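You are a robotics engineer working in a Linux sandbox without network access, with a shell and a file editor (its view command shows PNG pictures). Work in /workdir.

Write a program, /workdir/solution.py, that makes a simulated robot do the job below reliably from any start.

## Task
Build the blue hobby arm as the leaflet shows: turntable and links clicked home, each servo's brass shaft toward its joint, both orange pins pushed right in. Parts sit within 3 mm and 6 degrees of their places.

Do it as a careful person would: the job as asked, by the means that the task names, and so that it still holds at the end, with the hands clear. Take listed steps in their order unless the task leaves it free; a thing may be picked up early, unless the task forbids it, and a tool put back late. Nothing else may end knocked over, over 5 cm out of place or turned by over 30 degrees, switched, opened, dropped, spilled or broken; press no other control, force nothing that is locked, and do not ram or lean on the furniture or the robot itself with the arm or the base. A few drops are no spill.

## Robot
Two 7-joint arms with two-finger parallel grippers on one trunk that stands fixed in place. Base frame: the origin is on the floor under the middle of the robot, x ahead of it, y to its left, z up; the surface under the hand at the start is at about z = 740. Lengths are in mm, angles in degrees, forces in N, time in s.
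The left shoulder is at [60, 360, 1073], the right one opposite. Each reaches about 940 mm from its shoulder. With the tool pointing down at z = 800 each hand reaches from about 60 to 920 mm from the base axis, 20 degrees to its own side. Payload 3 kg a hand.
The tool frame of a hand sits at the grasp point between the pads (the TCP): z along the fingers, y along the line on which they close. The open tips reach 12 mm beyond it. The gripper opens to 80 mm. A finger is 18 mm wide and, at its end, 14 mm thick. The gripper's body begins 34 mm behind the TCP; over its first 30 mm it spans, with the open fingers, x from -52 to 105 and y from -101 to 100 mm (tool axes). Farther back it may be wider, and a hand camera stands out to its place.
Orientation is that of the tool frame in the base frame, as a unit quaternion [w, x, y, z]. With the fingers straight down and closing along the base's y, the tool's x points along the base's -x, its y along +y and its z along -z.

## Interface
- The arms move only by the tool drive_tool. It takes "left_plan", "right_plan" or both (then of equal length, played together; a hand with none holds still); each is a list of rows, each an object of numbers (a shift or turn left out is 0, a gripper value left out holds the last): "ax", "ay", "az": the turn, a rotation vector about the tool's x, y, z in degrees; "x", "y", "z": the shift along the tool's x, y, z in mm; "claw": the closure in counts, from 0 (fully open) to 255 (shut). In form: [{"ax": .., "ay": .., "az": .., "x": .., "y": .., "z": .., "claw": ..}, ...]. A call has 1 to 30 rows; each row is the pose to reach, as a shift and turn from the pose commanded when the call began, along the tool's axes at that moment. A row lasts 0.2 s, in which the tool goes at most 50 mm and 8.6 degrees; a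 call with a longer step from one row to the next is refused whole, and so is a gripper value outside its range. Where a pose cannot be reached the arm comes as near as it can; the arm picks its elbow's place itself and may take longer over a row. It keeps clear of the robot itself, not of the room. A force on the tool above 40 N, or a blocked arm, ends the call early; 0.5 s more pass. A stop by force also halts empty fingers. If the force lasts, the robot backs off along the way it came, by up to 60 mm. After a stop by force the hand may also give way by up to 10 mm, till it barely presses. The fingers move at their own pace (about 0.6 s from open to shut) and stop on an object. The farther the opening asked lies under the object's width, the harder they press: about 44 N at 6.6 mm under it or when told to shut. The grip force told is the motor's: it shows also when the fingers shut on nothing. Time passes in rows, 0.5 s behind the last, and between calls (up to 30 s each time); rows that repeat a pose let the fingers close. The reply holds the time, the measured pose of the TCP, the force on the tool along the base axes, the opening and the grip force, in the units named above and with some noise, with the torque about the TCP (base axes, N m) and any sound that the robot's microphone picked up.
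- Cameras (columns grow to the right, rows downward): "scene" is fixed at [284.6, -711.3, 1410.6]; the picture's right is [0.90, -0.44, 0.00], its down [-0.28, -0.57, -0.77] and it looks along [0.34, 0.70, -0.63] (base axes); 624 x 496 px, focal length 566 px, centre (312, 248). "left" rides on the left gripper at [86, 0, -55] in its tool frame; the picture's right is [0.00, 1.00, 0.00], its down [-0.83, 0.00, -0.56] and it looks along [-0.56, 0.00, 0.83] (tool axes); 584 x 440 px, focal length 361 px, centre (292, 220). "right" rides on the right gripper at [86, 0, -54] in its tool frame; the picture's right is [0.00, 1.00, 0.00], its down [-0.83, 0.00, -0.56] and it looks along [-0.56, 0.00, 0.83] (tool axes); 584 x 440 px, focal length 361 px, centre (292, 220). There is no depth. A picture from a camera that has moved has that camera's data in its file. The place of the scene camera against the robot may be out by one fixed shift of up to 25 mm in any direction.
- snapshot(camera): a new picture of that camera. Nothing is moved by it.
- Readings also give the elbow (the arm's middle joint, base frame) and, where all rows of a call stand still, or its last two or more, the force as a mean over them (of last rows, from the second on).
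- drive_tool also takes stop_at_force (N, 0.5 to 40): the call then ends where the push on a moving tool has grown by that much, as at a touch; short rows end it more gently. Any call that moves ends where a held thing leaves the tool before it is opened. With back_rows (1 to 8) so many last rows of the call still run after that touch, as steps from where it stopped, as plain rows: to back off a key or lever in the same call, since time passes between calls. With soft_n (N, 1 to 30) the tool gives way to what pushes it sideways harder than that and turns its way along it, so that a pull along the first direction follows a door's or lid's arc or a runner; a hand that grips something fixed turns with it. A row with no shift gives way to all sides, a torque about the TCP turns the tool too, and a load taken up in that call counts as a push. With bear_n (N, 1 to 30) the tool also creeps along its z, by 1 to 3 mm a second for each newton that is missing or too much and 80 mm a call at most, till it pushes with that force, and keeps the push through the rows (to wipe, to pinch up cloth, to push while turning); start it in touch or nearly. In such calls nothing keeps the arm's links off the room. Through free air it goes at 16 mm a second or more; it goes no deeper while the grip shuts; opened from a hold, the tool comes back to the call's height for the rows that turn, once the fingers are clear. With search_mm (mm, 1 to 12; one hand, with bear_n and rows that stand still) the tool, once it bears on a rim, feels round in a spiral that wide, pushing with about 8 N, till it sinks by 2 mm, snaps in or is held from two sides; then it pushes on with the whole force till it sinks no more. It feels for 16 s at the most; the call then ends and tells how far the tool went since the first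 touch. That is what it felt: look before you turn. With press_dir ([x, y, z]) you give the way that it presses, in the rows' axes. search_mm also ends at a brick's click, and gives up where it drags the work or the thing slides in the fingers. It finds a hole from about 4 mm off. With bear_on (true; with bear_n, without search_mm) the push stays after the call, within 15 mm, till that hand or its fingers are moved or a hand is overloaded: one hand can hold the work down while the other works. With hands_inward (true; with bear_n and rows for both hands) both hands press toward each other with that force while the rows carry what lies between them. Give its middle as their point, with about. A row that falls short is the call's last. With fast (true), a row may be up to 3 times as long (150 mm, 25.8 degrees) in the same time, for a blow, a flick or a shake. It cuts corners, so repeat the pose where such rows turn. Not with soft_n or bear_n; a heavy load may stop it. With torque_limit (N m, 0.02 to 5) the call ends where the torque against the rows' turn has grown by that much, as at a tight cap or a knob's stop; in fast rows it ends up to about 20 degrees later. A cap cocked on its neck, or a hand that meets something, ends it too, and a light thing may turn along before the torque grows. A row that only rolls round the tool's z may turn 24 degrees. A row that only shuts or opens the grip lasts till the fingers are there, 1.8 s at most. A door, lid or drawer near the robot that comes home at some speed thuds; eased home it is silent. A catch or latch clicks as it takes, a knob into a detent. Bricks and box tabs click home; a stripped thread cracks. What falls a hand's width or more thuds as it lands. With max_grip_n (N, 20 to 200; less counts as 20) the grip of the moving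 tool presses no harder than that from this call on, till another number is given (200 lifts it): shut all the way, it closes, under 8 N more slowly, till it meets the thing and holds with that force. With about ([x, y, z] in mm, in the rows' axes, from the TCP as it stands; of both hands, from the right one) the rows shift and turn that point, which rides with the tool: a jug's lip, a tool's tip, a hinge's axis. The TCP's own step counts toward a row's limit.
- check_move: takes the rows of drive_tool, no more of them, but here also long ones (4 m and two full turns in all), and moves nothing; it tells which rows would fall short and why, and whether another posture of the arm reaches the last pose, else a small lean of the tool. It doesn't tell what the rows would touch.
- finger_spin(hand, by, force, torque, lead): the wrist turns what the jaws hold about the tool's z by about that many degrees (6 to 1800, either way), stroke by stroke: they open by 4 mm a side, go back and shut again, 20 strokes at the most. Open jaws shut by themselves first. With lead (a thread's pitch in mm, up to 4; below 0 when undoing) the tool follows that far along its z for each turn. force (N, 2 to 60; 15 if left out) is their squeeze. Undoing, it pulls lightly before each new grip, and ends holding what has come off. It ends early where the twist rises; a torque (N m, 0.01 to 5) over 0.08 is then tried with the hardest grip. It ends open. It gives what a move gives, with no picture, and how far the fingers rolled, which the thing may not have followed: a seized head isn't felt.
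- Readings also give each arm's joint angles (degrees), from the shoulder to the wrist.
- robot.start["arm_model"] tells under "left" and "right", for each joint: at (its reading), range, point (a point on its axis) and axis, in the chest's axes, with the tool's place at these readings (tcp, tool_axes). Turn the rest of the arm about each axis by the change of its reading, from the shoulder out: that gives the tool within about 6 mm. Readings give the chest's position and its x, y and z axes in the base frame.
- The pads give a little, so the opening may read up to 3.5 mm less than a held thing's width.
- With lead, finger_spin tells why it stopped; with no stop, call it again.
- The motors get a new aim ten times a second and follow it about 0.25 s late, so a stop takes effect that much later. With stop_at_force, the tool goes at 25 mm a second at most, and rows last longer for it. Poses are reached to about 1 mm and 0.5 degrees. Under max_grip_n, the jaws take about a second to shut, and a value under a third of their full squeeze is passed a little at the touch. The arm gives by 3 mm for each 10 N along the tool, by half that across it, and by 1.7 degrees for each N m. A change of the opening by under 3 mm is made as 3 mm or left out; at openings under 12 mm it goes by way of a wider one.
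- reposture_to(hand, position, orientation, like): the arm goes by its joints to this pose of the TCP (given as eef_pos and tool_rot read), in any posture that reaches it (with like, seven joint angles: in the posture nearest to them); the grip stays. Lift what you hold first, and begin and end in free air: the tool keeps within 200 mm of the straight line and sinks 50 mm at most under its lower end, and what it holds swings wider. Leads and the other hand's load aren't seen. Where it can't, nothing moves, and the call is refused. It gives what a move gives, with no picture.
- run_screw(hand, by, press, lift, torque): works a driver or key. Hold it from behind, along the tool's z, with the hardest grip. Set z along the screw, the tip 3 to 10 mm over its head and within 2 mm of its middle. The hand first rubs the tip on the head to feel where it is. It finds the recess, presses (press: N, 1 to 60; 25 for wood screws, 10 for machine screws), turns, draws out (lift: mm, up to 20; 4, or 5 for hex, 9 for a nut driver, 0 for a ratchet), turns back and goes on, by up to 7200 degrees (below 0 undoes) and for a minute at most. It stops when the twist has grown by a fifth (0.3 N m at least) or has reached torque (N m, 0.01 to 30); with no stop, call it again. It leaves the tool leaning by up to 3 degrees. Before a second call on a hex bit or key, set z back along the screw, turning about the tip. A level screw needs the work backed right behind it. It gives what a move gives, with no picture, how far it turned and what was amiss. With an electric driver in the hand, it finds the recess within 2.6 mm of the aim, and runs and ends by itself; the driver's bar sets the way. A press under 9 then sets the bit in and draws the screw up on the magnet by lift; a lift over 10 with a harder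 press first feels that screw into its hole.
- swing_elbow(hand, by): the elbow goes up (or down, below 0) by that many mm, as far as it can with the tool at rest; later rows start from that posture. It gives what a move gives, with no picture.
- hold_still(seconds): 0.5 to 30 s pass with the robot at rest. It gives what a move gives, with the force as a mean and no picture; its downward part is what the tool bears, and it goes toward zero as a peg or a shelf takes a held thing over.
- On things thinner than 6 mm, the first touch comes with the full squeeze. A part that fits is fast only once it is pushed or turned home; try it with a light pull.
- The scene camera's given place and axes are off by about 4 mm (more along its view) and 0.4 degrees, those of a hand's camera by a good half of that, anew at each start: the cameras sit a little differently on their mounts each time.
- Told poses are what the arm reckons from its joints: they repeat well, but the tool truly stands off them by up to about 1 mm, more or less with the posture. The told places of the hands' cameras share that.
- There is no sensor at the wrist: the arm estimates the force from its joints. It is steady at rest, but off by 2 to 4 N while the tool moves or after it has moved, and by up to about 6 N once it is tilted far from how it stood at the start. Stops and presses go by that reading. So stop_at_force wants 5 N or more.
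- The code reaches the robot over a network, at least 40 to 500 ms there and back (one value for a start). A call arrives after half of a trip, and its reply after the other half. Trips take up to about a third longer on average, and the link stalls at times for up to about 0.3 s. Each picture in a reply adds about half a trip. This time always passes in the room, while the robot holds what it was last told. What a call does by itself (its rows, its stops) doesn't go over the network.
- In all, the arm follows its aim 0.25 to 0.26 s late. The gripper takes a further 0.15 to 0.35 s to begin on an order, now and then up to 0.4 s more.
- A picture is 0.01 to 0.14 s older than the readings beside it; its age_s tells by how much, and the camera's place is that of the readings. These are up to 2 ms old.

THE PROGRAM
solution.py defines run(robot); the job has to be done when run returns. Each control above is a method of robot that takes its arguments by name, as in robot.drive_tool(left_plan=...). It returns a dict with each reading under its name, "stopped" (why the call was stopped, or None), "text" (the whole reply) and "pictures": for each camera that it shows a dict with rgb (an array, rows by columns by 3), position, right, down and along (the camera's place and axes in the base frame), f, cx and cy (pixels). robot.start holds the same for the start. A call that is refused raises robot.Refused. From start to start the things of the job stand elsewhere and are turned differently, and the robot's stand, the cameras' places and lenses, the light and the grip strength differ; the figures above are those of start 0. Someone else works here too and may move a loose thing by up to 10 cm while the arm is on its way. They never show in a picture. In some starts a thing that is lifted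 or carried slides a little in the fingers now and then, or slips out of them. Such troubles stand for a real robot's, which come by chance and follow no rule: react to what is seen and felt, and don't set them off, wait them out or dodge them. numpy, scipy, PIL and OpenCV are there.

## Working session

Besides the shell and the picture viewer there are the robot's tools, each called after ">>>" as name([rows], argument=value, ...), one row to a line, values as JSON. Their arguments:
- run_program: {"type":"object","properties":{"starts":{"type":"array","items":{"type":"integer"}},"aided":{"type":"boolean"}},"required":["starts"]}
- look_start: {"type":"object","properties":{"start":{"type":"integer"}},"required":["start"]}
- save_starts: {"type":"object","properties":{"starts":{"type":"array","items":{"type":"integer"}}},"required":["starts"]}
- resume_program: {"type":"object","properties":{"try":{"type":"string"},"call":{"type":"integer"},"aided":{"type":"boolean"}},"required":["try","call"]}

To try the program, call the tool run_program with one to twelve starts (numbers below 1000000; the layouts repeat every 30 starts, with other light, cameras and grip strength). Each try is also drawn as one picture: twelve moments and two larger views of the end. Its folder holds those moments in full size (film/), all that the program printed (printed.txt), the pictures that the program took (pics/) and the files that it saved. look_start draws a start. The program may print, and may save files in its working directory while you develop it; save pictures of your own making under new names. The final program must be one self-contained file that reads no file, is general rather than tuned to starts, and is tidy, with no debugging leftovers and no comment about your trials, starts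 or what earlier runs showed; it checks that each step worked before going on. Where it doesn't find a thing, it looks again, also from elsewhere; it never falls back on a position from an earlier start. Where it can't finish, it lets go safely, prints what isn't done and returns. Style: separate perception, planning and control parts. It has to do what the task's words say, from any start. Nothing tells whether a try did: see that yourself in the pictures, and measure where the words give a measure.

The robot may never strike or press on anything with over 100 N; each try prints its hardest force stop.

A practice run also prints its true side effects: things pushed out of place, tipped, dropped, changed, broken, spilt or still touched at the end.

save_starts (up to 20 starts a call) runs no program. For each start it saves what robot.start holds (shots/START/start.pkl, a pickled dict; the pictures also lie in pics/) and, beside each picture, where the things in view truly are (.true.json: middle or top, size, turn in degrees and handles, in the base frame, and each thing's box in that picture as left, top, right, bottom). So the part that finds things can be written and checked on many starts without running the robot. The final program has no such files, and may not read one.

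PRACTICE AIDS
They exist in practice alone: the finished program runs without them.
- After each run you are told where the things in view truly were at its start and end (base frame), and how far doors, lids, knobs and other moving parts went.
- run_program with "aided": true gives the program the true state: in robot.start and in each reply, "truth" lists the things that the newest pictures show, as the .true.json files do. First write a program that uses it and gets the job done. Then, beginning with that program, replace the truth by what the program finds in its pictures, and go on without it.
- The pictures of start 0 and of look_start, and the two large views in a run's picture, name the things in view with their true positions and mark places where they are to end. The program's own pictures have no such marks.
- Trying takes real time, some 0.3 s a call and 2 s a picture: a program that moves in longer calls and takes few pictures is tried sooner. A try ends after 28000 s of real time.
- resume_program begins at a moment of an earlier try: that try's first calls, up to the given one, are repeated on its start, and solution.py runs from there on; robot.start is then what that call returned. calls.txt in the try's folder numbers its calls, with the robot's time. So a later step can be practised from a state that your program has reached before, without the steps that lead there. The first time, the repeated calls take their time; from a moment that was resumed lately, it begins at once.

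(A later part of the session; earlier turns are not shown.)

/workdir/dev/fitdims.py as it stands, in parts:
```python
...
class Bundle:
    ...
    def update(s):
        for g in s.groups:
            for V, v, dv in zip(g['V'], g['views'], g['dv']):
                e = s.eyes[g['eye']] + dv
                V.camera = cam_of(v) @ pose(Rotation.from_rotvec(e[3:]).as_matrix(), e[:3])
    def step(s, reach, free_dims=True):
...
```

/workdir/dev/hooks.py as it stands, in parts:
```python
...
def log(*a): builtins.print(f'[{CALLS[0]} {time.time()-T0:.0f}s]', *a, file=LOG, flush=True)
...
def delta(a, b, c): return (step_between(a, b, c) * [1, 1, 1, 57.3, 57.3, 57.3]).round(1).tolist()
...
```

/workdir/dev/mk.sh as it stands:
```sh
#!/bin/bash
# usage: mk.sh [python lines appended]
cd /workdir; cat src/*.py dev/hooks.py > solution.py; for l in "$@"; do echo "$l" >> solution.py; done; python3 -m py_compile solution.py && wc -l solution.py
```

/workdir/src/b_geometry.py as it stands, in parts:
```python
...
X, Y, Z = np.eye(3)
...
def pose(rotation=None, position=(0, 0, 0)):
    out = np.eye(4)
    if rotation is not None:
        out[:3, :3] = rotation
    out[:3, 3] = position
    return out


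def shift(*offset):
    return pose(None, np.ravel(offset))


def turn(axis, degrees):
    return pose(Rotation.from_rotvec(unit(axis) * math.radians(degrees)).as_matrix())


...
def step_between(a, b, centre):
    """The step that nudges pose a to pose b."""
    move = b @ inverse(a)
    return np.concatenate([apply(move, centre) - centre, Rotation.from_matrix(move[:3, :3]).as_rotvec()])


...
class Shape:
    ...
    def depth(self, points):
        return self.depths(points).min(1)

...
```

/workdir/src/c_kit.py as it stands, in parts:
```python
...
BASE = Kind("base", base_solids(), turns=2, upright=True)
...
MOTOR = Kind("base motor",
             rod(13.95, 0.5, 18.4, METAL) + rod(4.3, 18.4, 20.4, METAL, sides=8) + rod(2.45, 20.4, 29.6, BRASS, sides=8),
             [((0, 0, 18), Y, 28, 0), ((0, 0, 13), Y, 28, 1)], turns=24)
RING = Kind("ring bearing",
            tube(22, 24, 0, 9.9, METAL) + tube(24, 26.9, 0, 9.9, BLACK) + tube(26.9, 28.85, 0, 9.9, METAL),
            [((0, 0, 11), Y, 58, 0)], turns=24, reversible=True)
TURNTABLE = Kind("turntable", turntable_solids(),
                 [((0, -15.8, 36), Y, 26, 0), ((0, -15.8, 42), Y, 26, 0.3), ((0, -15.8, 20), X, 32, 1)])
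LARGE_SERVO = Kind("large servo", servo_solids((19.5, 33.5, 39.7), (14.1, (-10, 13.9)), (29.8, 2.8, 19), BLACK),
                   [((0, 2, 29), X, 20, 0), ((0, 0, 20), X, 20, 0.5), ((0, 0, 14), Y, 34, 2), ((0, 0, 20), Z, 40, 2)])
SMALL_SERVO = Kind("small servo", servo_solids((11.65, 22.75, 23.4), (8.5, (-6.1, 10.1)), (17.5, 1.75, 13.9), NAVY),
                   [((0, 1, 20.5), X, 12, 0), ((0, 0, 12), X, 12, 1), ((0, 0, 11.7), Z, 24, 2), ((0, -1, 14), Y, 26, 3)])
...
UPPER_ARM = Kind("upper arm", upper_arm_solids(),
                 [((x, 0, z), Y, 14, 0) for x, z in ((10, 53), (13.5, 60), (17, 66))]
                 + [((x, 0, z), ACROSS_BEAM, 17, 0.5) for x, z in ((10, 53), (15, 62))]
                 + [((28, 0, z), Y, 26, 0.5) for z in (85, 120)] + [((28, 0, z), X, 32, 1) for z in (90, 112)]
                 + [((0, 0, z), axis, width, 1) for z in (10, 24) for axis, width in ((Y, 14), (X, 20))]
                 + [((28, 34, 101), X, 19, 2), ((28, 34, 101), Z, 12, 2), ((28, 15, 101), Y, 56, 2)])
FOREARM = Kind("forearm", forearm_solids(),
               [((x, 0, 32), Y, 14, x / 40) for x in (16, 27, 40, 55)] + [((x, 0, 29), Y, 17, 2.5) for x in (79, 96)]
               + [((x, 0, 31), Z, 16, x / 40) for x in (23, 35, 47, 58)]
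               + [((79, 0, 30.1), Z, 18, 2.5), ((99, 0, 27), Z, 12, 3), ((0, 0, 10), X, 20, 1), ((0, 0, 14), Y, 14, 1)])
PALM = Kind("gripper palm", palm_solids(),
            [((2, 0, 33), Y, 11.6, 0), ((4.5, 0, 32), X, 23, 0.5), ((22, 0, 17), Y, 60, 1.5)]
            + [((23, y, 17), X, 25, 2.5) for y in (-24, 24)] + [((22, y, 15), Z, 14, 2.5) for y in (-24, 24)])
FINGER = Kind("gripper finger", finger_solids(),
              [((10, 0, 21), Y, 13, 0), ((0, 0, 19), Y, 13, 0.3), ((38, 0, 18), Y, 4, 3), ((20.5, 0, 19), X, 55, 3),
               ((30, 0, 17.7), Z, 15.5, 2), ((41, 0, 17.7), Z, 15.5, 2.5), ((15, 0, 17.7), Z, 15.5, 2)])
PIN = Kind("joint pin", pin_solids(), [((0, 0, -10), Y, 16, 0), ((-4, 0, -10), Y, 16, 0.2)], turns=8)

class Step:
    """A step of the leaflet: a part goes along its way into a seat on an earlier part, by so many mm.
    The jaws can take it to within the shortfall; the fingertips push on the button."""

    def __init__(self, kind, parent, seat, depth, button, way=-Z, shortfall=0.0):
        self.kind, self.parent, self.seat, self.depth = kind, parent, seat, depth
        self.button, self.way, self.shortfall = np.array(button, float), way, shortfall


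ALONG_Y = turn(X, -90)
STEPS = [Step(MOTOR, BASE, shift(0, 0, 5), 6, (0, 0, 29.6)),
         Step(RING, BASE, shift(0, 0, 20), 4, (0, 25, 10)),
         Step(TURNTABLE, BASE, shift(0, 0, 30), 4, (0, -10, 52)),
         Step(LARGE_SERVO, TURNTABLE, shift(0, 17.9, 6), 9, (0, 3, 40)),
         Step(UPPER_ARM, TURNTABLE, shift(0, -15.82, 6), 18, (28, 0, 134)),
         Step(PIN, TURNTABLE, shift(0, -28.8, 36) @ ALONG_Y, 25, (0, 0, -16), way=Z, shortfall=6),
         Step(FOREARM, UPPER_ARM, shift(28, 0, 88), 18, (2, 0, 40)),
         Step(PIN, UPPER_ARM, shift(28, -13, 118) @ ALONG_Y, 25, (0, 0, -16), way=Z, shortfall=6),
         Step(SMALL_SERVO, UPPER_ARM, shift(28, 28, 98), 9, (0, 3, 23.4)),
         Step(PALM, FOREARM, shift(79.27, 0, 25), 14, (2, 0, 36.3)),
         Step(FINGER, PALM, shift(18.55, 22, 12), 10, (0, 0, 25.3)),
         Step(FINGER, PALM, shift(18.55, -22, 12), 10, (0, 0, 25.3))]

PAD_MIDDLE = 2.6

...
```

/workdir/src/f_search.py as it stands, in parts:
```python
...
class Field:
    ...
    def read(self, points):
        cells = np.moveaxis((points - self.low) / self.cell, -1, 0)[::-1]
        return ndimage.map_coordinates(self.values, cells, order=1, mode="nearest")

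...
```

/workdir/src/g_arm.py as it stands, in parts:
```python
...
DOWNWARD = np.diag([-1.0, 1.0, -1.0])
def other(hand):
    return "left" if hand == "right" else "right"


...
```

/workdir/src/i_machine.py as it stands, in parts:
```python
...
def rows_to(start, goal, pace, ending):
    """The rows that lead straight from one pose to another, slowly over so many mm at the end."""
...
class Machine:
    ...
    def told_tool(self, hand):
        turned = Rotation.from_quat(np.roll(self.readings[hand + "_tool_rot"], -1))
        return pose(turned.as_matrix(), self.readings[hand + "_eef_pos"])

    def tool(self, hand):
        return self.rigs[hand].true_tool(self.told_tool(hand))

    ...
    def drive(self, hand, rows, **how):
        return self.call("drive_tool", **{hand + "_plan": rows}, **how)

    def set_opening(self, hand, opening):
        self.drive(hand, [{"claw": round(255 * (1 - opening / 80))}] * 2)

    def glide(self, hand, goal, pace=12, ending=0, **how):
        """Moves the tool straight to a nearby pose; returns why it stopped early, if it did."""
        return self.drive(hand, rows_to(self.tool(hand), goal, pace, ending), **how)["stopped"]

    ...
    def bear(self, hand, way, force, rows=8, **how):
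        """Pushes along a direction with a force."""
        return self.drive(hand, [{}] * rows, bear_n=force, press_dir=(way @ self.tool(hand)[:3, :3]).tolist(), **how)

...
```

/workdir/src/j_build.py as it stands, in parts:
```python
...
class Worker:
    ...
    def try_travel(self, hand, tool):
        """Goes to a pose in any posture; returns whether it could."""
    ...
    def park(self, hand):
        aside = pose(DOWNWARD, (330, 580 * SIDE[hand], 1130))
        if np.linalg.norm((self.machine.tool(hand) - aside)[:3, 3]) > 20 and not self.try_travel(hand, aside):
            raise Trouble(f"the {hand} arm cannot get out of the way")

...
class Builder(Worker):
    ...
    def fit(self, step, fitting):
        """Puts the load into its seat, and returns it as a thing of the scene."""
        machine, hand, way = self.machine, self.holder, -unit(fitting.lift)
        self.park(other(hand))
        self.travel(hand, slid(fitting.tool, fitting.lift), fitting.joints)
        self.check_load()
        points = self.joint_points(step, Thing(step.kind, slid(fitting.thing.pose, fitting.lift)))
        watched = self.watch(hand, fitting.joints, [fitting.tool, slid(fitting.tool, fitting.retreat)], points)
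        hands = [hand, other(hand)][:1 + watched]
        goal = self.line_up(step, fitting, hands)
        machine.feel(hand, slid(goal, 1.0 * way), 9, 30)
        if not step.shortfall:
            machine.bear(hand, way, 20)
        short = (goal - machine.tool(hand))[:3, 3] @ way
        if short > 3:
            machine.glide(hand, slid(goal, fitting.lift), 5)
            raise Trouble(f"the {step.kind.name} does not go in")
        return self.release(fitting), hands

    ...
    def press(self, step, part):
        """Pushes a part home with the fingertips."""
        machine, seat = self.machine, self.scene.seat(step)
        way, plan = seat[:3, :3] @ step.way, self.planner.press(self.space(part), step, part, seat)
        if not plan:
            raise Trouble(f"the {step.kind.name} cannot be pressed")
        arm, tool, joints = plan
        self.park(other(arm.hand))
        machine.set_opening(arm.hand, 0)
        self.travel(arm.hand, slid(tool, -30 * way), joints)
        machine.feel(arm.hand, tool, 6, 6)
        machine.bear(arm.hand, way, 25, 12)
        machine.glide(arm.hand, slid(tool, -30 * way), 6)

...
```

```bash
cd /workdir && python3 - <<'E'
p='src/c_kit.py'; s=open(p).read()
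a=s.index('class Step:'); b=s.index('PAD_MIDDLE = ')
s=s[:a]+'''class Step:
    """A step of the leaflet: a part goes along its way into a seat on an earlier part, which it passes closely for
    the depth. The jaws can take it to within the shortfall; the fingertips push on the button."""

    def __init__(self, kind, parent, seat, depth, button, clicks=False, way=-Z, shortfall=0.0):
        self.kind, self.parent, self.seat, self.depth, self.clicks = kind, parent, seat, depth, clicks
        self.button, self.way, self.shortfall = np.array(button, float), way, shortfall


ALONG_Y = turn(X, -90)
STEPS = [Step(MOTOR, BASE, shift(0, 0, 5), 8, (0, 0, 29.6)),
         Step(RING, BASE, shift(0, 0, 20), 4, (0, 25, 10)),
         Step(TURNTABLE, BASE, shift(0, 0, 30), 5, (0, -10, 52), clicks=True),
         Step(LARGE_SERVO, TURNTABLE, shift(0, 17.9, 6), 18, (0, 3, 40)),
         Step(UPPER_ARM, TURNTABLE, shift(0, -15.82, 6), 46, (28, 0, 134), clicks=True),
         Step(PIN, TURNTABLE, shift(0, -28.8, 36) @ ALONG_Y, 25, (0, 0, -16), way=Z, shortfall=6),
         Step(FOREARM, UPPER_ARM, shift(28, 0, 88), 46, (2, 0, 40), clicks=True),
         Step(PIN, UPPER_ARM, shift(28, -13, 118) @ ALONG_Y, 25, (0, 0, -16), way=Z, shortfall=6),
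         Step(SMALL_SERVO, UPPER_ARM, shift(28, 28, 98), 21, (0, 3, 23.4)),
         Step(PALM, FOREARM, shift(79.27, 0, 25), 14, (2, 0, 36.3)),
         Step(FINGER, PALM, shift(18.55, 22, 12), 10, (0, 0, 25.3)),
         Step(FINGER, PALM, shift(18.55, -22, 12), 10, (0, 0, 25.3))]

'''+s[b:]
open(p,'w').write(s)
p='src/j_build.py'; s=open(p).read()
s=s.replace("machine.bear(hand, way, 20)","machine.bear(hand, way, 28 if step.clicks else 14)")
s=s.replace("machine.bear(arm.hand, way, 25, 12)","machine.bear(arm.hand, way, 28, 12)")
open(p,'w').write(s)
E
dev/mk.sh "RESUME='/workdir/runs/015_start25/cp209.pkl'; MAX_TROUBLES=2"
```

```text
2454 solution.py
```

>>> resume_program(try="014_start25", call=209)

```text
start 25: the program ran to its end; ended at 576 s after 57 calls; force stops 0; side effects: none; picture: runs/016_start25/film.png
truly, at the start (base frame, mm): base motor middle [447.0, -136.0, 755.0], turned 140.0 degrees; ring bearing middle [483.0, 111.0, 745.0], turned 131.0 degrees; large servo middle [716.0, 46.0, 760.0], turned -57.0 degrees; small servo middle [510.0, 37.0, 752.0], turned -64.0 degrees; gripper palm middle [614.0, -132.0, 756.0], turned 140.0 degrees; gripper finger middle [493.0, -335.0, 749.0], turned -70.0 degrees; gripper finger middle [487.0, -22.0, 749.0], turned 63.0 degrees; joint pin middle [535.0, -113.0, 748.0], turned -103.0 degrees; joint pin middle [535.0, -192.0, 748.0], turned -93.0 degrees; turntable middle [646.0, 182.0, 766.0], turned -61.0 degrees; upper arm link middle [757.0, -50.0, 812.0], turned -87.0 degrees; forearm link middle [749.0, -182.0, 764.0], turned -87.0 degrees; finger stand middle [565.0, -255.0, 747.0], turned -90.0 degrees; target cup middle [545.0, -410.0, 762.0], turned 90.0 degrees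; target cup middle [655.0, -410.0, 762.0], turned 90.0 degrees; screw pack middle [555.0, 445.0, 748.0], turned -98.0 degrees
truly, at the end (base frame, mm): base motor middle [620.0, 15.0, 765.0], turned -178.0 degrees; ring bearing middle [621.0, 15.0, 765.0], turned 150.0 degrees; large servo middle [713.0, -13.0, 763.0], turned -107.0 degrees; small servo middle [510.0, 37.0, 752.0], turned -64.0 degrees; gripper palm middle [344.0, -57.0, 756.0], turned 30.0 degrees; gripper finger middle [493.0, -335.0, 749.0], turned -70.0 degrees; gripper finger middle [344.0, 87.0, 749.0], turned 60.0 degrees; joint pin middle [727.0, -14.0, 802.0], turned -74.0 degrees; joint pin middle [535.0, -192.0, 748.0], turned -93.0 degrees; turntable middle [714.0, -12.0, 779.0], turned -106.0 degrees; upper arm link middle [754.0, -41.0, 775.0], turned -107.0 degrees; forearm link middle [750.0, -182.0, 764.0], turned -87.0 degrees; link stand middle [749.0, -165.0, 753.0], turned -87.0 degrees; finger stand middle [565.0, -255.0, 747.0], turned -90.0 degrees; hobby arm leaflet middle [922.0, -61.0, 873.0], turned -91.0 degrees; target cup middle [545.0, -490.0, 762.0], turned 90.0 degrees
truly, parts that move: white spares box inner wall turns from 90 (shut) to 0 (open) degrees: -0 at the start, -0 to -0 on the way, -0 at the end; white spares box wall top turns from 90 (shut) to 0 (open) degrees: -0 at the start, -0 to -0 on the way, -0 at the end; white spares box right front ear turns from 90 (shut) to 0 (open) degrees: -0 at the start, -0 to -0 on the way, -0 at the end; white spares box right side turns from 90 (shut) to 0 (open) degrees: -0 at the start, -0 to -0 on the way, -0 at the end; white spares box back wall turns from 90 (shut) to 0 (open) degrees: -0 at the start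, -0 to -0 on the way, -0 at the end
266 calls 80s; press; 263:the joint pin is not home.; 266:the joint pin is not where it was.
```

```bash
cd /workdir/runs/016_start25 && cut -c1-260 log.txt; ls
```

```text
[209 3s] CHECKPOINT
[209 3s] FIT upper arm right grip [ 28.  -0. 115.] w32 tilt 0 open 46 cost 0.1+0.1 at [603.3 -12.8 891. ]
[214 13s] anchor turntable sup 0.72 [0.71, 0.74] like 0.99 n 858 wob [0.2, 0.4] [-0.0, 0.2, -0.1, -0.3, 0.0, 0.2]
[214 13s] in_jaws sup 0.76 [0.86, 0.67] like 0.99 n 908 wob [0.1, 0.1] [-0.1, 0.3, -0.7, 0.8, -0.3, -0.0]
[214 13s] misplacement out/aside/angle [61.61  1.47  0.42]
[215 15s]     drive r {} [603.3, -12.8, 943.8] F [0.4, 0.3, 1.3] w 31.5 
[216 16s]     drive r {} [603.0, -13.0, 939.6] F [0.5, -0.1, 1.8] w 31.5 
[216 16s] goal [603.1 -12.8 890.6]
[217 22s]     drive r {'stop_at_force': 9} [603.1, -12.9, 891.5] F [0.6, -0.1, 4.8] w 31.5 
[218 24s]     drive r {'bear_n': 28} [603.9, -13.4, 890.2] F [-6.4, -6.2, 28.8] w 31.5 heard: snap
[219 25s]     drive r {} [603.8, -13.6, 890.2] F [0.4, 0.2, 0.0] w 45.6 
[220 27s]     drive r {'stop_at_force': 12} [602.6, -13.3, 929.8] F [0.3, 0.5, -0.5] w 45.6 
[222 28s] anchor turntable sup 0.72 [0.7, 0.76] like 0.98 n 715 wob [0.1, 0.3] [-0.0, 0.0, -0.1, -0.0, 0.0, 0.0]
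[222 28s] misplacement out/aside/angle [-0.09  0.16  0.29]
[222 28s] measure -0.09299336439590888
[222 28s] CHECKPOINT
[226 32s] review joint pin sup 0.87 [0.87] like 1.00 n 141 wob [0.1] [-0.0, -0.2, -0.1, 0.5, 0.1, 0.0]
[226 33s] GRASP joint pin right grip [-10.   0. -12.] w16 tilt 15 open 30 cost 0.4+0.4 at [ 518.7 -109.4  758.3]
[227 33s]     drive r {} [532.3, -104.3, 806.1] F [1.1, 1.1, 1.1] w 29.6 
[229 35s] review joint pin sup 0.83 [0.87, 0.8] like 0.99 n 270 wob [0.1, 0.1] [0.1, -0.1, 0.0, 0.1, -0.0, -0.0]
[230 36s]     drive r {} [510.1, -108.0, 790.2] F [0.2, -0.6, 0.0] w 29.6 
[231 37s]     drive r {'stop_at_force': 7} [519.1, -109.0, 758.4] F [1.8, 0.9, 1.2] w 29.6 
[232 38s]     drive r {} [519.3, -109.1, 758.6] F [1.0, 0.6, 2.0] w 14.4 
[233 40s]     drive r {'stop_at_force': 15} [519.0, -109.1, 818.9] F [1.8, 1.2, -0.3] w 14.4 
[233 40s] CHECKPOINT
[233 40s] FIT joint pin right grip [-10.  -0. -12.] w16 tilt 47 open 30 cost 0.9+0.6 at [572.6  22.8 813.5]
[238 47s] anchor turntable sup 0.70 [0.78, 0.68] like 0.96 n 727 wob [0.3, 0.5] [0.1, -0.1, 0.2, 0.1, 0.1, 0.1]
[238 47s] in_jaws sup 0.86 [0.94, 0.76] like 0.78 n 108 wob [0.0, 0.0] [1.2, 0.2, -0.1, -0.2, 0.6, -0.0]
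[238 47s] misplacement out/aside/angle [34.95  0.56  0.67]
[239 48s]     drive r {} [547.3, 22.6, 814.2] F [0.3, 0.6, -0.5] w 14.4 
[240 49s]     drive r {} [551.3, 22.2, 813.9] F [1.9, 0.2, 0.0] w 14.4 
[240 49s] goal [573.2  22.8 813.9]
[241 51s]     drive r {'stop_at_force': 9} [573.8, 22.9, 813.1] F [0.4, -0.9, 1.3] w 14.4 
[242 52s]     drive r {} [573.8, 23.0, 813.1] F [0.3, 1.1, 0.7] w 29.6 
[243 53s]     drive r {'stop_at_force': 12} [559.7, 60.9, 851.1] F [1.6, 0.1, 2.5] w 29.6 
[245 55s] anchor turntable sup 0.70 [0.7, 0.7] like 0.94 n 1085 wob [0.3, 0.3] [0.2, -0.1, 0.0, 0.0, -0.1, -0.0]
[245 55s] misplacement out/aside/angle [5.86 0.83 3.23]
[245 55s] measure 5.863786968843381
[245 55s] PRESS
[248 59s]     drive r {} [559.9, 60.7, 851.2] F [1.8, 1.0, 0.6] w 0.0 
[251 62s]     drive r {'stop_at_force': 6} [554.3, 14.0, 802.9] F [-0.3, 0.9, 0.0] w 0.0 
[252 64s]     drive r {'bear_n': 28} [623.5, 14.5, 803.1] F [-0.7, 2.8, -0.3] w 0.0 heard: pop
[253 65s]     drive r {} [524.2, 14.2, 803.2] F [0.5, 1.5, 0.6] w 0.0 
[263 76s] anchor turntable sup 0.17 [0.15, 0.18] like 0.39 n 966 wob [0.4, 0.1] [-0.1, 0.3, -0.1, 0.3, -0.1, 0.1]
[263 76s] measure None
[263 76s] PRINT Trying again: the joint pin is not home.
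[263 76s] CHECKPOINT
[266 80s] review joint pin None [-0.0, 0.0, 0.0, 0.0, 0.0, 0.0]
[266 80s] PRINT Trying again: the joint pin is not where it was.
calls.txt
cp209.pkl
cp222.pkl
cp233.pkl
cp263.pkl
film
film.png
log.txt
o214_jaws.jpg
o222_measure.jpg
o226_review.jpg
o229_review.jpg
o238_jaws.jpg
o245_measure.jpg
o263_measure.jpg
o266_review.jpg
pics
printed.txt
solution.py
```

View /workdir/runs/016_start25/film.png

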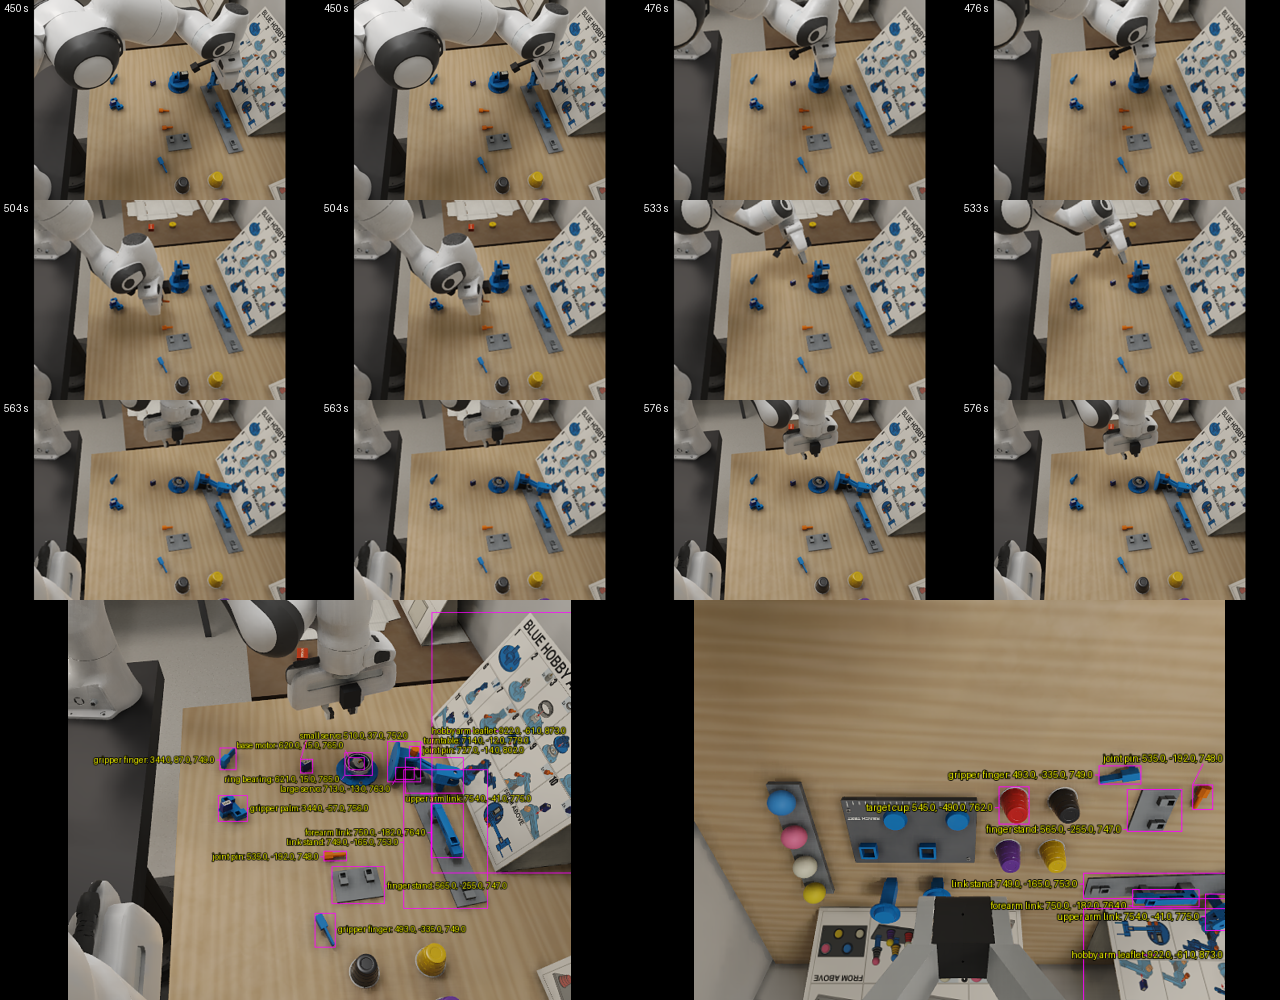

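```bash
cd /workdir && cat > /tmp/exp.py <<'E'
def EXPERIMENT(b):
    m=b.machine; h='right'; ax=X@m.tool(h)[:3,:3]
    for i in range(24):
        r=m.drive(h,[dict(zip('xyz',(0.8*ax).tolist()))]*3)
        if 'pop' in r['text']: break
RESUME='/workdir/runs/016_start25/cp233.pkl'
E
dev/mk.sh "$(cat /tmp/exp.py)"
```

```text
2459 solution.py
```

>>> resume_program(try="016_start25", call=251)

```text
start 25: the program ran to its end; ended at 561 s after 15 calls; force stops 0; side effects: wa pin is still touched; picture: runs/017_start25/film.png
truly, at the start (base frame, mm): base motor middle [447.0, -136.0, 755.0], turned 140.0 degrees; ring bearing middle [483.0, 111.0, 745.0], turned 131.0 degrees; large servo middle [716.0, 46.0, 760.0], turned -57.0 degrees; small servo middle [510.0, 37.0, 752.0], turned -64.0 degrees; gripper palm middle [614.0, -132.0, 756.0], turned 140.0 degrees; gripper finger middle [493.0, -335.0, 749.0], turned -70.0 degrees; gripper finger middle [487.0, -22.0, 749.0], turned 63.0 degrees; joint pin middle [535.0, -113.0, 748.0], turned -103.0 degrees; joint pin middle [535.0, -192.0, 748.0], turned -93.0 degrees; turntable middle [646.0, 182.0, 766.0], turned -61.0 degrees; upper arm link middle [757.0, -50.0, 812.0], turned -87.0 degrees; forearm link middle [749.0, -182.0, 764.0], turned -87.0 degrees; finger stand middle [565.0, -255.0, 747.0], turned -90.0 degrees; target cup middle [545.0, -410.0, 762.0], turned 90.0 degrees; target cup middle [655.0, -410.0, 762.0], turned 90.0 degrees; screw pack middle [555.0, 445.0, 748.0], turned -98.0 degrees
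truly, at the end (base frame, mm): large servo middle [644.0, 15.0, 796.0], turned -90.0 degrees; small servo middle [510.0, 37.0, 752.0], turned -64.0 degrees; gripper palm middle [344.0, -57.0, 756.0], turned 30.0 degrees; gripper finger middle [493.0, -335.0, 749.0], turned -70.0 degrees; joint pin middle [602.0, 14.0, 808.0], turned -89.0 degrees; joint pin middle [535.0, -192.0, 748.0], turned -93.0 degrees; turntable middle [626.0, 15.0, 797.0], turned -90.0 degrees; upper arm link middle [627.0, -3.0, 844.0], turned -90.0 degrees; forearm link middle [749.0, -182.0, 764.0], turned -87.0 degrees; link stand middle [748.0, -165.0, 753.0], turned -87.0 degrees; finger stand middle [565.0, -255.0, 747.0], turned -90.0 degrees; hobby arm leaflet middle [922.0, -61.0, 873.0], turned -91.0 degrees; white spares box inner wall middle [461.0, 660.0, 741.0], turned to -0.0 degrees (shut 90.0, open 0.0); target cup middle [545.0, -410.0, 762.0], turned 90.0 degrees; white spares box wall top middle [490.0, 660.0, 741.0], turned to -0.0 degrees (shut 90.0, open 0.0); white spares box right front ear middle [519.0, 553.0, 741.0], turned to -0.0 degrees (shut 90.0, open 0.0)
truly, parts that move: white spares box inner wall turns from 90 (shut) to 0 (open) degrees: -0 at the start, -0 to -0 on the way, -0 at the end; white spares box wall top turns from 90 (shut) to 0 (open) degrees: -0 at the start, -0 to -0 on the way, -0 at the end; white spares box right front ear turns from 90 (shut) to 0 (open) degrees: -0 at the start, -0 to -0 on the way, -0 at the end; white spares box right side turns from 90 (shut) to 0 (open) degrees: -0 at the start, -0 to -0 on the way, -0 at the end
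248 calls 57s;
```

```bash
cd /workdir/runs/017_start25 && cut -c1-200 log.txt
```

```text
[234 48s]     drive r {} [554.1, 14.1, 803.0] F [0.4, 1.1, -0.5] w 0.0 
[235 49s]     drive r {} [555.7, 14.0, 803.1] F [0.0, 1.3, -0.3] w 0.0 
[236 49s]     drive r {} [556.6, 13.9, 803.3] F [-0.3, 1.5, 0.0] w 0.0 
[237 50s]     drive r {} [557.1, 14.7, 803.2] F [0.2, 1.7, 0.4] w 0.0 
[238 50s]     drive r {} [558.0, 14.4, 803.0] F [0.3, 1.8, 0.3] w 0.0 
[239 51s]     drive r {} [559.2, 14.4, 803.0] F [0.6, 1.6, 0.1] w 0.0 
[240 51s]     drive r {} [559.8, 14.3, 803.1] F [0.4, 1.6, 0.3] w 0.0 
[241 52s]     drive r {} [559.9, 14.5, 803.1] F [-1.6, 2.1, 0.1] w 0.0 
[242 53s]     drive r {} [559.9, 14.5, 803.1] F [-4.3, 1.2, 0.4] w 0.0 
[243 54s]     drive r {} [559.9, 14.5, 803.1] F [-4.1, 1.1, 0.8] w 0.0 
[244 54s]     drive r {} [560.0, 14.6, 803.1] F [-6.5, 0.6, 0.9] w 0.0 
[245 55s]     drive r {} [560.0, 14.6, 803.0] F [-8.6, 0.1, 1.7] w 0.0 
[246 56s]     drive r {} [560.1, 14.7, 803.0] F [-10.8, -0.4, 1.9] w 0.0 
[247 56s]     drive r {} [560.1, 14.8, 803.0] F [-10.9, -0.4, 2.0] w 0.0 
[248 57s]     drive r {} [566.0, 14.7, 803.1] F [-0.1, 2.9, -0.5] w 0.0 heard: pop
```

```bash
cd /workdir && cat > /tmp/exp.py <<'E'
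def EXPERIMENT(b):
    m=b.machine; h='right'; ax=X@m.tool(h)[:3,:3]
    T=m.tool(h); T[:3,3]=(578,-12.8,945); m.glide(h,T); m.set_opening(h,0); T[2,3]=900; m.glide(h,T,5)
    for i in range(30):
        r=m.drive(h,[dict(zip('xyz',(0.5*ax).tolist()))]*3)
        if 'pop' in r['text']: break
RESUME='/workdir/runs/016_start25/cp222.pkl'
E
dev/mk.sh "$(cat /tmp/exp.py)"
```

```text
2460 solution.py
```

>>> resume_program(try="016_start25", call=222)

```text
start 25: the program ran to its end; ended at 501 s after 14 calls; force stops 0; side effects: wa upper is still touched; picture: runs/018_start25/film.png
truly, at the start (base frame, mm): base motor middle [447.0, -136.0, 755.0], turned 140.0 degrees; ring bearing middle [483.0, 111.0, 745.0], turned 131.0 degrees; large servo middle [716.0, 46.0, 760.0], turned -57.0 degrees; small servo middle [510.0, 37.0, 752.0], turned -64.0 degrees; gripper palm middle [614.0, -132.0, 756.0], turned 140.0 degrees; gripper finger middle [493.0, -335.0, 749.0], turned -70.0 degrees; gripper finger middle [487.0, -22.0, 749.0], turned 63.0 degrees; joint pin middle [535.0, -113.0, 748.0], turned -103.0 degrees; joint pin middle [535.0, -192.0, 748.0], turned -93.0 degrees; turntable middle [646.0, 182.0, 766.0], turned -61.0 degrees; upper arm link middle [757.0, -50.0, 812.0], turned -87.0 degrees; forearm link middle [749.0, -182.0, 764.0], turned -87.0 degrees; finger stand middle [565.0, -255.0, 747.0], turned -90.0 degrees; target cup middle [545.0, -410.0, 762.0], turned 90.0 degrees; target cup middle [655.0, -410.0, 762.0], turned 90.0 degrees; screw pack middle [555.0, 445.0, 748.0], turned -98.0 degrees
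truly, at the end (base frame, mm): ring bearing middle [620.0, 15.0, 765.0], turned 150.0 degrees; large servo middle [639.0, 15.0, 796.0], turned -89.0 degrees; small servo middle [510.0, 37.0, 752.0], turned -64.0 degrees; gripper palm middle [344.0, -57.0, 756.0], turned 30.0 degrees; gripper finger middle [493.0, -335.0, 749.0], turned -70.0 degrees; gripper finger middle [344.0, 87.0, 749.0], turned 60.0 degrees; joint pin middle [535.0, -113.0, 748.0], turned -103.0 degrees; joint pin middle [535.0, -192.0, 748.0], turned -93.0 degrees; turntable middle [620.0, 15.0, 796.0], turned -89.0 degrees; upper arm link middle [620.0, -2.0, 843.0], turned -89.0 degrees; forearm link middle [749.0, -182.0, 764.0], turned -87.0 degrees; link stand middle [748.0, -165.0, 753.0], turned -87.0 degrees; finger stand middle [565.0, -255.0, 747.0], turned -90.0 degrees; hobby arm leaflet middle [922.0, -61.0, 873.0], turned -91.0 degrees; target cup middle [545.0, -410.0, 762.0], turned 90.0 degrees; target cup middle [655.0, -410.0, 762.0], turned 90.0 degrees
truly, parts that move: white spares box inner wall turns from 90 (shut) to 0 (open) degrees: -0 at the start, -0 to -0 on the way, -0 at the end; white spares box wall top turns from 90 (shut) to 0 (open) degrees: -0 at the start, -0 to -0 on the way, -0 at the end; white spares box right front ear turns from 90 (shut) to 0 (open) degrees: -0 at the start, -0 to -0 on the way, -0 at the end; white spares box right side turns from 90 (shut) to 0 (open) degrees: -0 at the start, -0 to -0 on the way, -0 at the end
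236 calls 34s;
```

```bash
cd /workdir/runs/018_start25 && cut -c1-200 log.txt
```

```text
[223 26s]     drive r {} [578.6, -12.4, 945.7] F [1.3, 0.6, 0.3] w 45.6 
[224 26s]     drive r {} [578.6, -12.4, 945.7] F [1.2, 0.6, 0.4] w 0.0 
[225 27s]     drive r {} [577.4, -12.6, 900.7] F [1.3, 0.3, -0.5] w 0.0 
[226 28s]     drive r {} [578.5, -12.9, 900.5] F [1.0, 0.4, -1.1] w 0.0 
[227 28s]     drive r {} [578.5, -12.9, 900.5] F [1.2, 0.3, -0.8] w 0.0 
[228 29s]     drive r {} [579.4, -12.9, 900.5] F [0.9, 0.1, -0.3] w 0.0 
[229 29s]     drive r {} [579.4, -12.9, 900.6] F [0.9, -0.1, -0.3] w 0.0 
[230 30s]     drive r {} [580.5, -13.2, 900.3] F [0.5, -0.3, -0.3] w 0.0 
[231 30s]     drive r {} [580.5, -13.2, 900.4] F [0.4, 0.0, -0.5] w 0.0 
[232 30s]     drive r {} [581.4, -13.4, 900.6] F [0.9, 0.0, -0.5] w 0.0 
[233 31s]     drive r {} [581.4, -13.4, 900.7] F [0.7, 0.1, -0.5] w 0.0 
[234 32s]     drive r {} [581.8, -13.4, 900.8] F [-1.8, 0.3, 0.2] w 0.0 
[235 33s]     drive r {} [581.8, -13.4, 900.8] F [-2.0, 0.4, 0.3] w 0.0 
[236 34s]     drive r {} [582.7, -12.5, 900.7] F [0.0, 0.2, -0.3] w 0.0 heard: pop
```

```bash
cd /workdir && cat > /tmp/exp.py <<'E'
def EXPERIMENT(b):
    m=b.machine; h='right'
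    T=m.tool(h); T[:3,3]=(560,-12.8,960); m.glide(h,T)
    R=m.tool(h)[:3,:3]; p0=m.told_tool(h)[:3,3]; cmd=np.zeros(3); out=[]
    def go(d,rows=3,ramp=1,**how):
        nonlocal cmd
        d=np.array(d,float); r=robot_drive([dict(zip('xyz',(d@R*min((i+1)/ramp,1)).tolist())) for i in range(rows+ramp-1)],**how); cmd=cmd+d
        log(d,rows,ramp,'err',(np.array(r[h+'_eef_pos'])-p0-cmd).round(1),'F',r[h+'_ft_force'])
    robot_drive=lambda rows,**how: m.robot.drive_tool(right_plan=rows,**how)
    for s in (0.2,)*8+(-0.2,)*8+(1,)*4+(-1,)*4+(3,3,-3,-3,3,-3): go((s,0,0))
    for s in (0.3,)*6+(-0.3,)*4: go((s,0,0),10)
    for s in (3,3,-3,-3): go((s,0,0),3,10)
    for s in (10,10,-10,-10): go((0,0,s),3,7)
    for s in (10,10,-10,-10): go((0,0,s),3,7,stop_at_force=9)
    for s in (0.3,)*6+(-0.3,)*4: go((0,s,0))
RESUME='/workdir/runs/016_start25/cp222.pkl'
E
dev/mk.sh "$(cat /tmp/exp.py)"
```

```text
2469 solution.py
```

>>> resume_program(try="016_start25", call=222)

```text
start 25: the program ran to its end; ended at 590 s after 63 calls; force stops 0; side effects: none; picture: runs/019_start25/film.png
truly, at the start (base frame, mm): base motor middle [447.0, -136.0, 755.0], turned 140.0 degrees; ring bearing middle [483.0, 111.0, 745.0], turned 131.0 degrees; large servo middle [716.0, 46.0, 760.0], turned -57.0 degrees; small servo middle [510.0, 37.0, 752.0], turned -64.0 degrees; gripper palm middle [614.0, -132.0, 756.0], turned 140.0 degrees; gripper finger middle [493.0, -335.0, 749.0], turned -70.0 degrees; gripper finger middle [487.0, -22.0, 749.0], turned 63.0 degrees; joint pin middle [535.0, -113.0, 748.0], turned -103.0 degrees; joint pin middle [535.0, -192.0, 748.0], turned -93.0 degrees; turntable middle [646.0, 182.0, 766.0], turned -61.0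 degrees; upper arm link middle [757.0, -50.0, 812.0], turned -87.0 degrees; forearm link middle [749.0, -182.0, 764.0], turned -87.0 degrees; finger stand middle [565.0, -255.0, 747.0], turned -90.0 degrees; target cup middle [545.0, -410.0, 762.0], turned 90.0 degrees; target cup middle [655.0, -410.0, 762.0], turned 90.0 degrees; screw pack middle [555.0, 445.0, 748.0], turned -98.0 degrees
truly, at the end (base frame, mm): ring bearing middle [620.0, 15.0, 765.0], turned 150.0 degrees; large servo middle [638.0, 15.0, 796.0], turned -90.0 degrees; small servo middle [510.0, 37.0, 752.0], turned -64.0 degrees; gripper palm middle [344.0, -57.0, 756.0], turned 30.0 degrees; gripper finger middle [493.0, -335.0, 749.0], turned -70.0 degrees; gripper finger middle [344.0, 87.0, 749.0], turned 60.0 degrees; joint pin middle [535.0, -113.0, 748.0], turned -103.0 degrees; joint pin middle [535.0, -192.0, 748.0], turned -93.0 degrees; turntable middle [620.0, 15.0, 796.0], turned -90.0 degrees; upper arm link middle [619.0, -2.0, 843.0], turned -90.0 degrees; forearm link middle [749.0, -182.0, 764.0], turned -87.0 degrees; screw pack middle [555.0, 445.0, 748.0], turned -98.0 degrees; link stand middle [748.0, -165.0, 753.0], turned -87.0 degrees; finger stand middle [565.0, -255.0, 747.0], turned -90.0 degrees; hobby arm leaflet middle [922.0, -61.0, 873.0], turned -91.0 degrees; target cup middle [545.0, -410.0, 762.0], turned 90.0 degrees
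223 calls 35s;
```

```bash
cd /workdir/runs/019_start25 && cut -d']' -f2- log.txt | tr -s ' '
```

```text
 drive r {} [560.7, -12.9, 961.5] F [0.9, 1.4, 0.7] w 45.6 
 [0.2 0. 0. ] 3 1 err [-0.2 0. -0.1] F [0.7, 1.1, 0.8]
 [0.2 0. 0. ] 3 1 err [-0.4 0. 0. ] F [0.6, 1.4, 0.8]
 [0.2 0. 0. ] 3 1 err [-0.6 0. 0. ] F [0.8, 1.2, 0.7]
 [0.2 0. 0. ] 3 1 err [-0.8 0. 0. ] F [0.6, 1.4, 0.9]
 [0.2 0. 0. ] 3 1 err [-0.1 -0.1 -0.2] F [0.3, 1.1, 0.5]
 [0.2 0. 0. ] 3 1 err [-0.3 -0.1 -0.1] F [0.2, 1.2, 0.5]
 [0.2 0. 0. ] 3 1 err [-0.5 -0.1 -0.1] F [0.2, 1.1, 0.5]
 [0.2 0. 0. ] 3 1 err [-0.7 -0.1 -0.1] F [0.0, 1.2, 0.5]
 [-0.2 0. 0. ] 3 1 err [-0.5 -0.1 -0.1] F [0.3, 0.9, 0.5]
 [-0.2 0. 0. ] 3 1 err [-0.3 -0.1 -0.1] F [0.2, 1.3, 0.5]
 [-0.2 0. 0. ] 3 1 err [-0.1 -0.1 -0.1] F [0.2, 1.1, 0.4]
 [-0.2 0. 0. ] 3 1 err [ 0.1 -0.1 -0.1] F [0.1, 1.2, 0.5]
 [-0.2 0. 0. ] 3 1 err [ 0.3 -0.1 -0.1] F [0.3, 1.1, 0.4]
 [-0.2 0. 0. ] 3 1 err [-0.3 -0.1 -0.1] F [-0.5, 1.2, 1.0]
 [-0.2 0. 0. ] 3 1 err [-0.1 -0.1 -0.2] F [-0.2, 1.1, 0.9]
 [-0.2 0. 0. ] 3 1 err [ 0.1 -0.1 -0.2] F [-0.3, 1.2, 0.8]
 [1. 0. 0.] 3 1 err [ 0.2 0.9 -0.2] F [0.0, 1.6, -0.1]
 [1. 0. 0.] 3 1 err [ 0.1 0.6 -0.1] F [-1.0, 1.6, -0.3]
 [1. 0. 0.] 3 1 err [ 0.1 0.7 -0.3] F [-1.1, 1.3, -0.2]
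 [1. 0. 0.] 3 1 err [ 0. 0.4 -0.4] F [-0.7, 1.2, -0.2]
 [-1. 0. 0.] 3 1 err [ 0.1 0.5 -0.2] F [-0.2, 0.5, -0.4]
 [-1. 0. 0.] 3 1 err [-0.1 0.8 -0.1] F [0.2, 0.6, -0.3]
 [-1. 0. 0.] 3 1 err [ 0.1 0.6 -0.2] F [0.8, 1.0, -0.3]
 [-1. 0. 0.] 3 1 err [ 0.2 0.9 -0.2] F [0.9, 0.7, 0.2]
 [3. 0. 0.] 3 1 err [-0.4 0.9 -0.1] F [0.7, 0.4, -0.6]
 [3. 0. 0.] 3 1 err [-0.1 0.5 -0.9] F [-1.1, -0.1, -1.0]
 [-3. 0. 0.] 3 1 err [-0.3 0.6 0.2] F [-0.6, 0.0, 0.2]
 [-3. 0. 0.] 3 1 err [-0.2 0.4 -0.1] F [0.2, -0.3, 0.0]
 [3. 0. 0.] 3 1 err [-0.6 0.1 -0.2] F [-0.3, -0.2, 1.5]
 [-3. 0. 0.] 3 1 err [-0.2 0.2 -0.1] F [0.2, 0.4, 0.9]
 [0.3 0. 0. ] 10 1 err [-0.4 0.2 -0.2] F [0.1, 0.5, 0.8]
 [0.3 0. 0. ] 10 1 err [-0.7 0.2 -0.2] F [0.0, 0.5, 0.9]
 [0.3 0. 0. ] 10 1 err [-0.2 0.2 0. ] F [0.2, 0.6, 0.4]
 [0.3 0. 0. ] 10 1 err [-0.5 0.2 0. ] F [0.3, 0.9, 0.3]
 [0.3 0. 0. ] 10 1 err [-0.8 0.2 0. ] F [0.3, 0.8, 0.3]
 [0.3 0. 0. ] 10 1 err [-0. 0. -0.3] F [0.4, 0.7, 0.7]
 [-0.3 0. 0. ] 10 1 err [ 0.3 0. -0.3] F [0.3, 0.8, 0.9]
 [-0.3 0. 0. ] 10 1 err [-0.5 0.3 -0.3] F [0.3, 0.9, 1.1]
 [-0.3 0. 0. ] 10 1 err [-0.2 0.3 -0.3] F [0.1, 0.9, 0.9]
 [-0.3 0. 0. ] 10 1 err [ 0.1 0.3 -0.3] F [0.2, 0.9, 0.9]
 [3. 0. 0.] 3 10 err [-0.6 0.6 -0.1] F [0.4, 1.4, 1.3]
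 [3. 0. 0.] 3 10 err [-0.6 0.2 -0.3] F [-0.3, 2.0, 1.3]
 [-3. 0. 0.] 3 10 err [ 0.4 0.7 -0.3] F [0.8, 1.8, 1.3]
 [-3. 0. 0.] 3 10 err [-0.3 0.6 -0.3] F [-0.2, 0.4, 1.3]
 [ 0. 0. 10.] 3 7 err [-0.4 0.6 -0.8] F [0.1, 1.5, 0.2]
 [ 0. 0. 10.] 3 7 err [-0.4 0.4 -0.7] F [1.8, 0.3, -0.1]
 [ 0. 0. -10.] 3 7 err [-0.3 0.8 0. ] F [0.4, 1.0, 1.3]
 [ 0. 0. -10.] 3 7 err [-0.1 0. -0.8] F [1.7, 0.6, 0.9]
 [ 0. 0. 10.] 3 7 err [-0. 0.1 -0.1] F [1.4, 0.1, -0.4]
 [ 0. 0. 10.] 3 7 err [-0.1 -0.1 -0.5] F [1.0, -1.4, 0.7]
 [ 0. 0. -10.] 3 7 err [-0.1 0. -0.3] F [-0.7, 0.2, 0.3]
 [ 0. 0. -10.] 3 7 err [-0.1 0.3 -0.7] F [0.8, 0.8, 2.7]
 [0. 0.3 0. ] 3 1 err [-0. 0. -0.5] F [1.0, 0.9, 2.6]
 [0. 0.3 0. ] 3 1 err [ 0.2 0.8 -0.7] F [0.9, 0.7, 2.1]
 [0. 0.3 0. ] 3 1 err [ 0.3 0.5 -0.6] F [1.1, 0.7, 2.2]
 [0. 0.3 0. ] 3 1 err [ 0.3 0.2 -0.6] F [1.1, 0.6, 2.3]
 [0. 0.3 0. ] 3 1 err [ 0.2 -0.1 -0.6] F [1.0, 0.5, 2.4]
 [0. 0.3 0. ] 3 1 err [ 0.6 0.3 -0.7] F [1.1, 0.1, 2.0]
 [ 0. -0.3 0. ] 3 1 err [ 0.6 0.6 -0.6] F [0.9, 0.1, 2.2]
 [ 0. -0.3 0. ] 3 1 err [ 0.4 0.1 -0.6] F [0.8, -0.2, 1.8]
 [ 0. -0.3 0. ] 3 1 err [ 0.4 0.4 -0.6] F [0.7, -0.2, 1.8]
 [ 0. -0.3 0. ] 3 1 err [ 0.4 0.7 -0.6] F [0.8, -0.1, 1.9]
```

```bash
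cd /workdir && cat > /tmp/exp.py <<'E'
def EXPERIMENT(b):
    m=b.machine; rng=np.random.default_rng(1)
    for h,p,yaw,tl in (('right',(600,-20,980),0,0),('right',(540,0,960),40,45),('right',(700,-120,980),-90,20),('right',(420,-100,900),150,-20),('left',(600,40,980),0,0),('left',(540,60,960),-70,40)):
        b.park(other(h))
        T=shift(p)@turn(Z,yaw)@pose(DOWNWARD)@turn(Y,tl)
        if not b.try_travel(h,T): continue
        cmd=shift(m.rigs[h].offset)@T; E=[delta(cmd,m.told_tool(h),cmd[:3,3])]
        for i in range(10):
            goal=shift(rng.normal(size=3)*4)@cmd
            m.robot.drive_tool
            r=m.robot.drive_tool(**{h+'_plan':rows_to(cmd,goal,5,0)},**({'stop_at_force':9} if i%2 else {})); m.readings.update(r); cmd=goal
            E.append((step_between(cmd,m.told_tool(h),cmd[:3,3])*[1,1,1,57.3,57.3,57.3]).tolist())
        E=np.array(E); log('R',h,'first',E[0],'mean',E[1:].mean(0),'sd',E[1:].std(0))
RESUME='/workdir/runs/016_start25/cp222.pkl'
E
dev/mk.sh "$(cat /tmp/exp.py)"
```

```text
2467 solution.py
```

>>> resume_program(try="016_start25", call=222)

```text
start 25: the program ran to its end; ended at 589 s after 69 calls; force stops 0; side effects: none; picture: runs/020_start25/film.png
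truly, at the start (base frame, mm): base motor middle [447.0, -136.0, 755.0], turned 140.0 degrees; ring bearing middle [483.0, 111.0, 745.0], turned 131.0 degrees; large servo middle [716.0, 46.0, 760.0], turned -57.0 degrees; small servo middle [510.0, 37.0, 752.0], turned -64.0 degrees; gripper palm middle [614.0, -132.0, 756.0], turned 140.0 degrees; gripper finger middle [493.0, -335.0, 749.0], turned -70.0 degrees; gripper finger middle [487.0, -22.0, 749.0], turned 63.0 degrees; joint pin middle [535.0, -113.0, 748.0], turned -103.0 degrees; joint pin middle [535.0, -192.0, 748.0], turned -93.0 degrees; turntable middle [646.0, 182.0, 766.0], turned -61.0 degrees; upper arm link middle [757.0, -50.0, 812.0], turned -87.0 degrees; forearm link middle [749.0, -182.0, 764.0], turned -87.0 degrees; finger stand middle [565.0, -255.0, 747.0], turned -90.0 degrees; target cup middle [545.0, -410.0, 762.0], turned 90.0 degrees; target cup middle [655.0, -410.0, 762.0], turned 90.0 degrees; screw pack middle [555.0, 445.0, 748.0], turned -98.0 degrees
truly, at the end (base frame, mm): ring bearing middle [620.0, 15.0, 765.0], turned 150.0 degrees; large servo middle [638.0, 15.0, 796.0], turned -90.0 degrees; small servo middle [510.0, 37.0, 752.0], turned -64.0 degrees; gripper palm middle [344.0, -57.0, 756.0], turned 30.0 degrees; gripper finger middle [493.0, -335.0, 749.0], turned -70.0 degrees; gripper finger middle [344.0, 87.0, 749.0], turned 60.0 degrees; joint pin middle [535.0, -113.0, 748.0], turned -103.0 degrees; joint pin middle [535.0, -192.0, 748.0], turned -93.0 degrees; turntable middle [620.0, 15.0, 796.0], turned -90.0 degrees; upper arm link middle [619.0, -2.0, 843.0], turned -90.0 degrees; forearm link middle [749.0, -182.0, 764.0], turned -87.0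 degrees; link stand middle [748.0, -165.0, 753.0], turned -87.0 degrees; finger stand middle [565.0, -255.0, 747.0], turned -90.0 degrees; screw pack middle [555.0, 445.0, 748.0], turned -98.0 degrees; target cup middle [545.0, -490.0, 762.0], turned 90.0 degrees; hobby arm leaflet middle [922.0, -61.0, 873.0], turned -91.0 degrees
231 calls 34s;
```

```bash
cd /workdir/runs/020_start25 && cut -d']' -f2- log.txt | tr -s ' '
```

```text
 R right first [-0. -0.4 -0. 0.2 -0.1 0.3] mean [ 0.13 -0.54 0.26 0.11 -0.11 0.34] sd [0.27 0.21 0.19 0. 0. 0. ]
 R right first [-0.2 -0. 0.2 0. -0.1 0. ] mean [-0.07 -0.52 0.15 0.02 -0.1 -0.02] sd [0.26 0.35 0.29 0. 0. 0. ]
 R right first [-0.4 -0.2 -0.1 0. -0.2 0.1] mean [-0.25 -0.34 0.14 0.03 -0.2 0.21] sd [0.21 0.34 0.21 0. 0. 0. ]
 R right first [ 0.3 -0.6 0.2 0. 0.1 -0.1] mean [-0.04 -0.72 0.19 0.02 0.15 -0.12] sd [0.25 0.42 0.22 0. 0. 0. ]
 R left first [ 0.1 -0.9 -0.2 -0.1 0. -0.1] mean [ 0.25 0.38 -0.09 0. 0. -0.11] sd [0.15 0.25 0.18 0. 0. 0. ]
 R left first [ 0.1 0.2 -0.1 -0. 0. -0.1] mean [ 0.12 0.43 -0.06 -0.07 -0.04 -0.03] sd [0.25 0.34 0.19 0.05 0.03 0.05]
```

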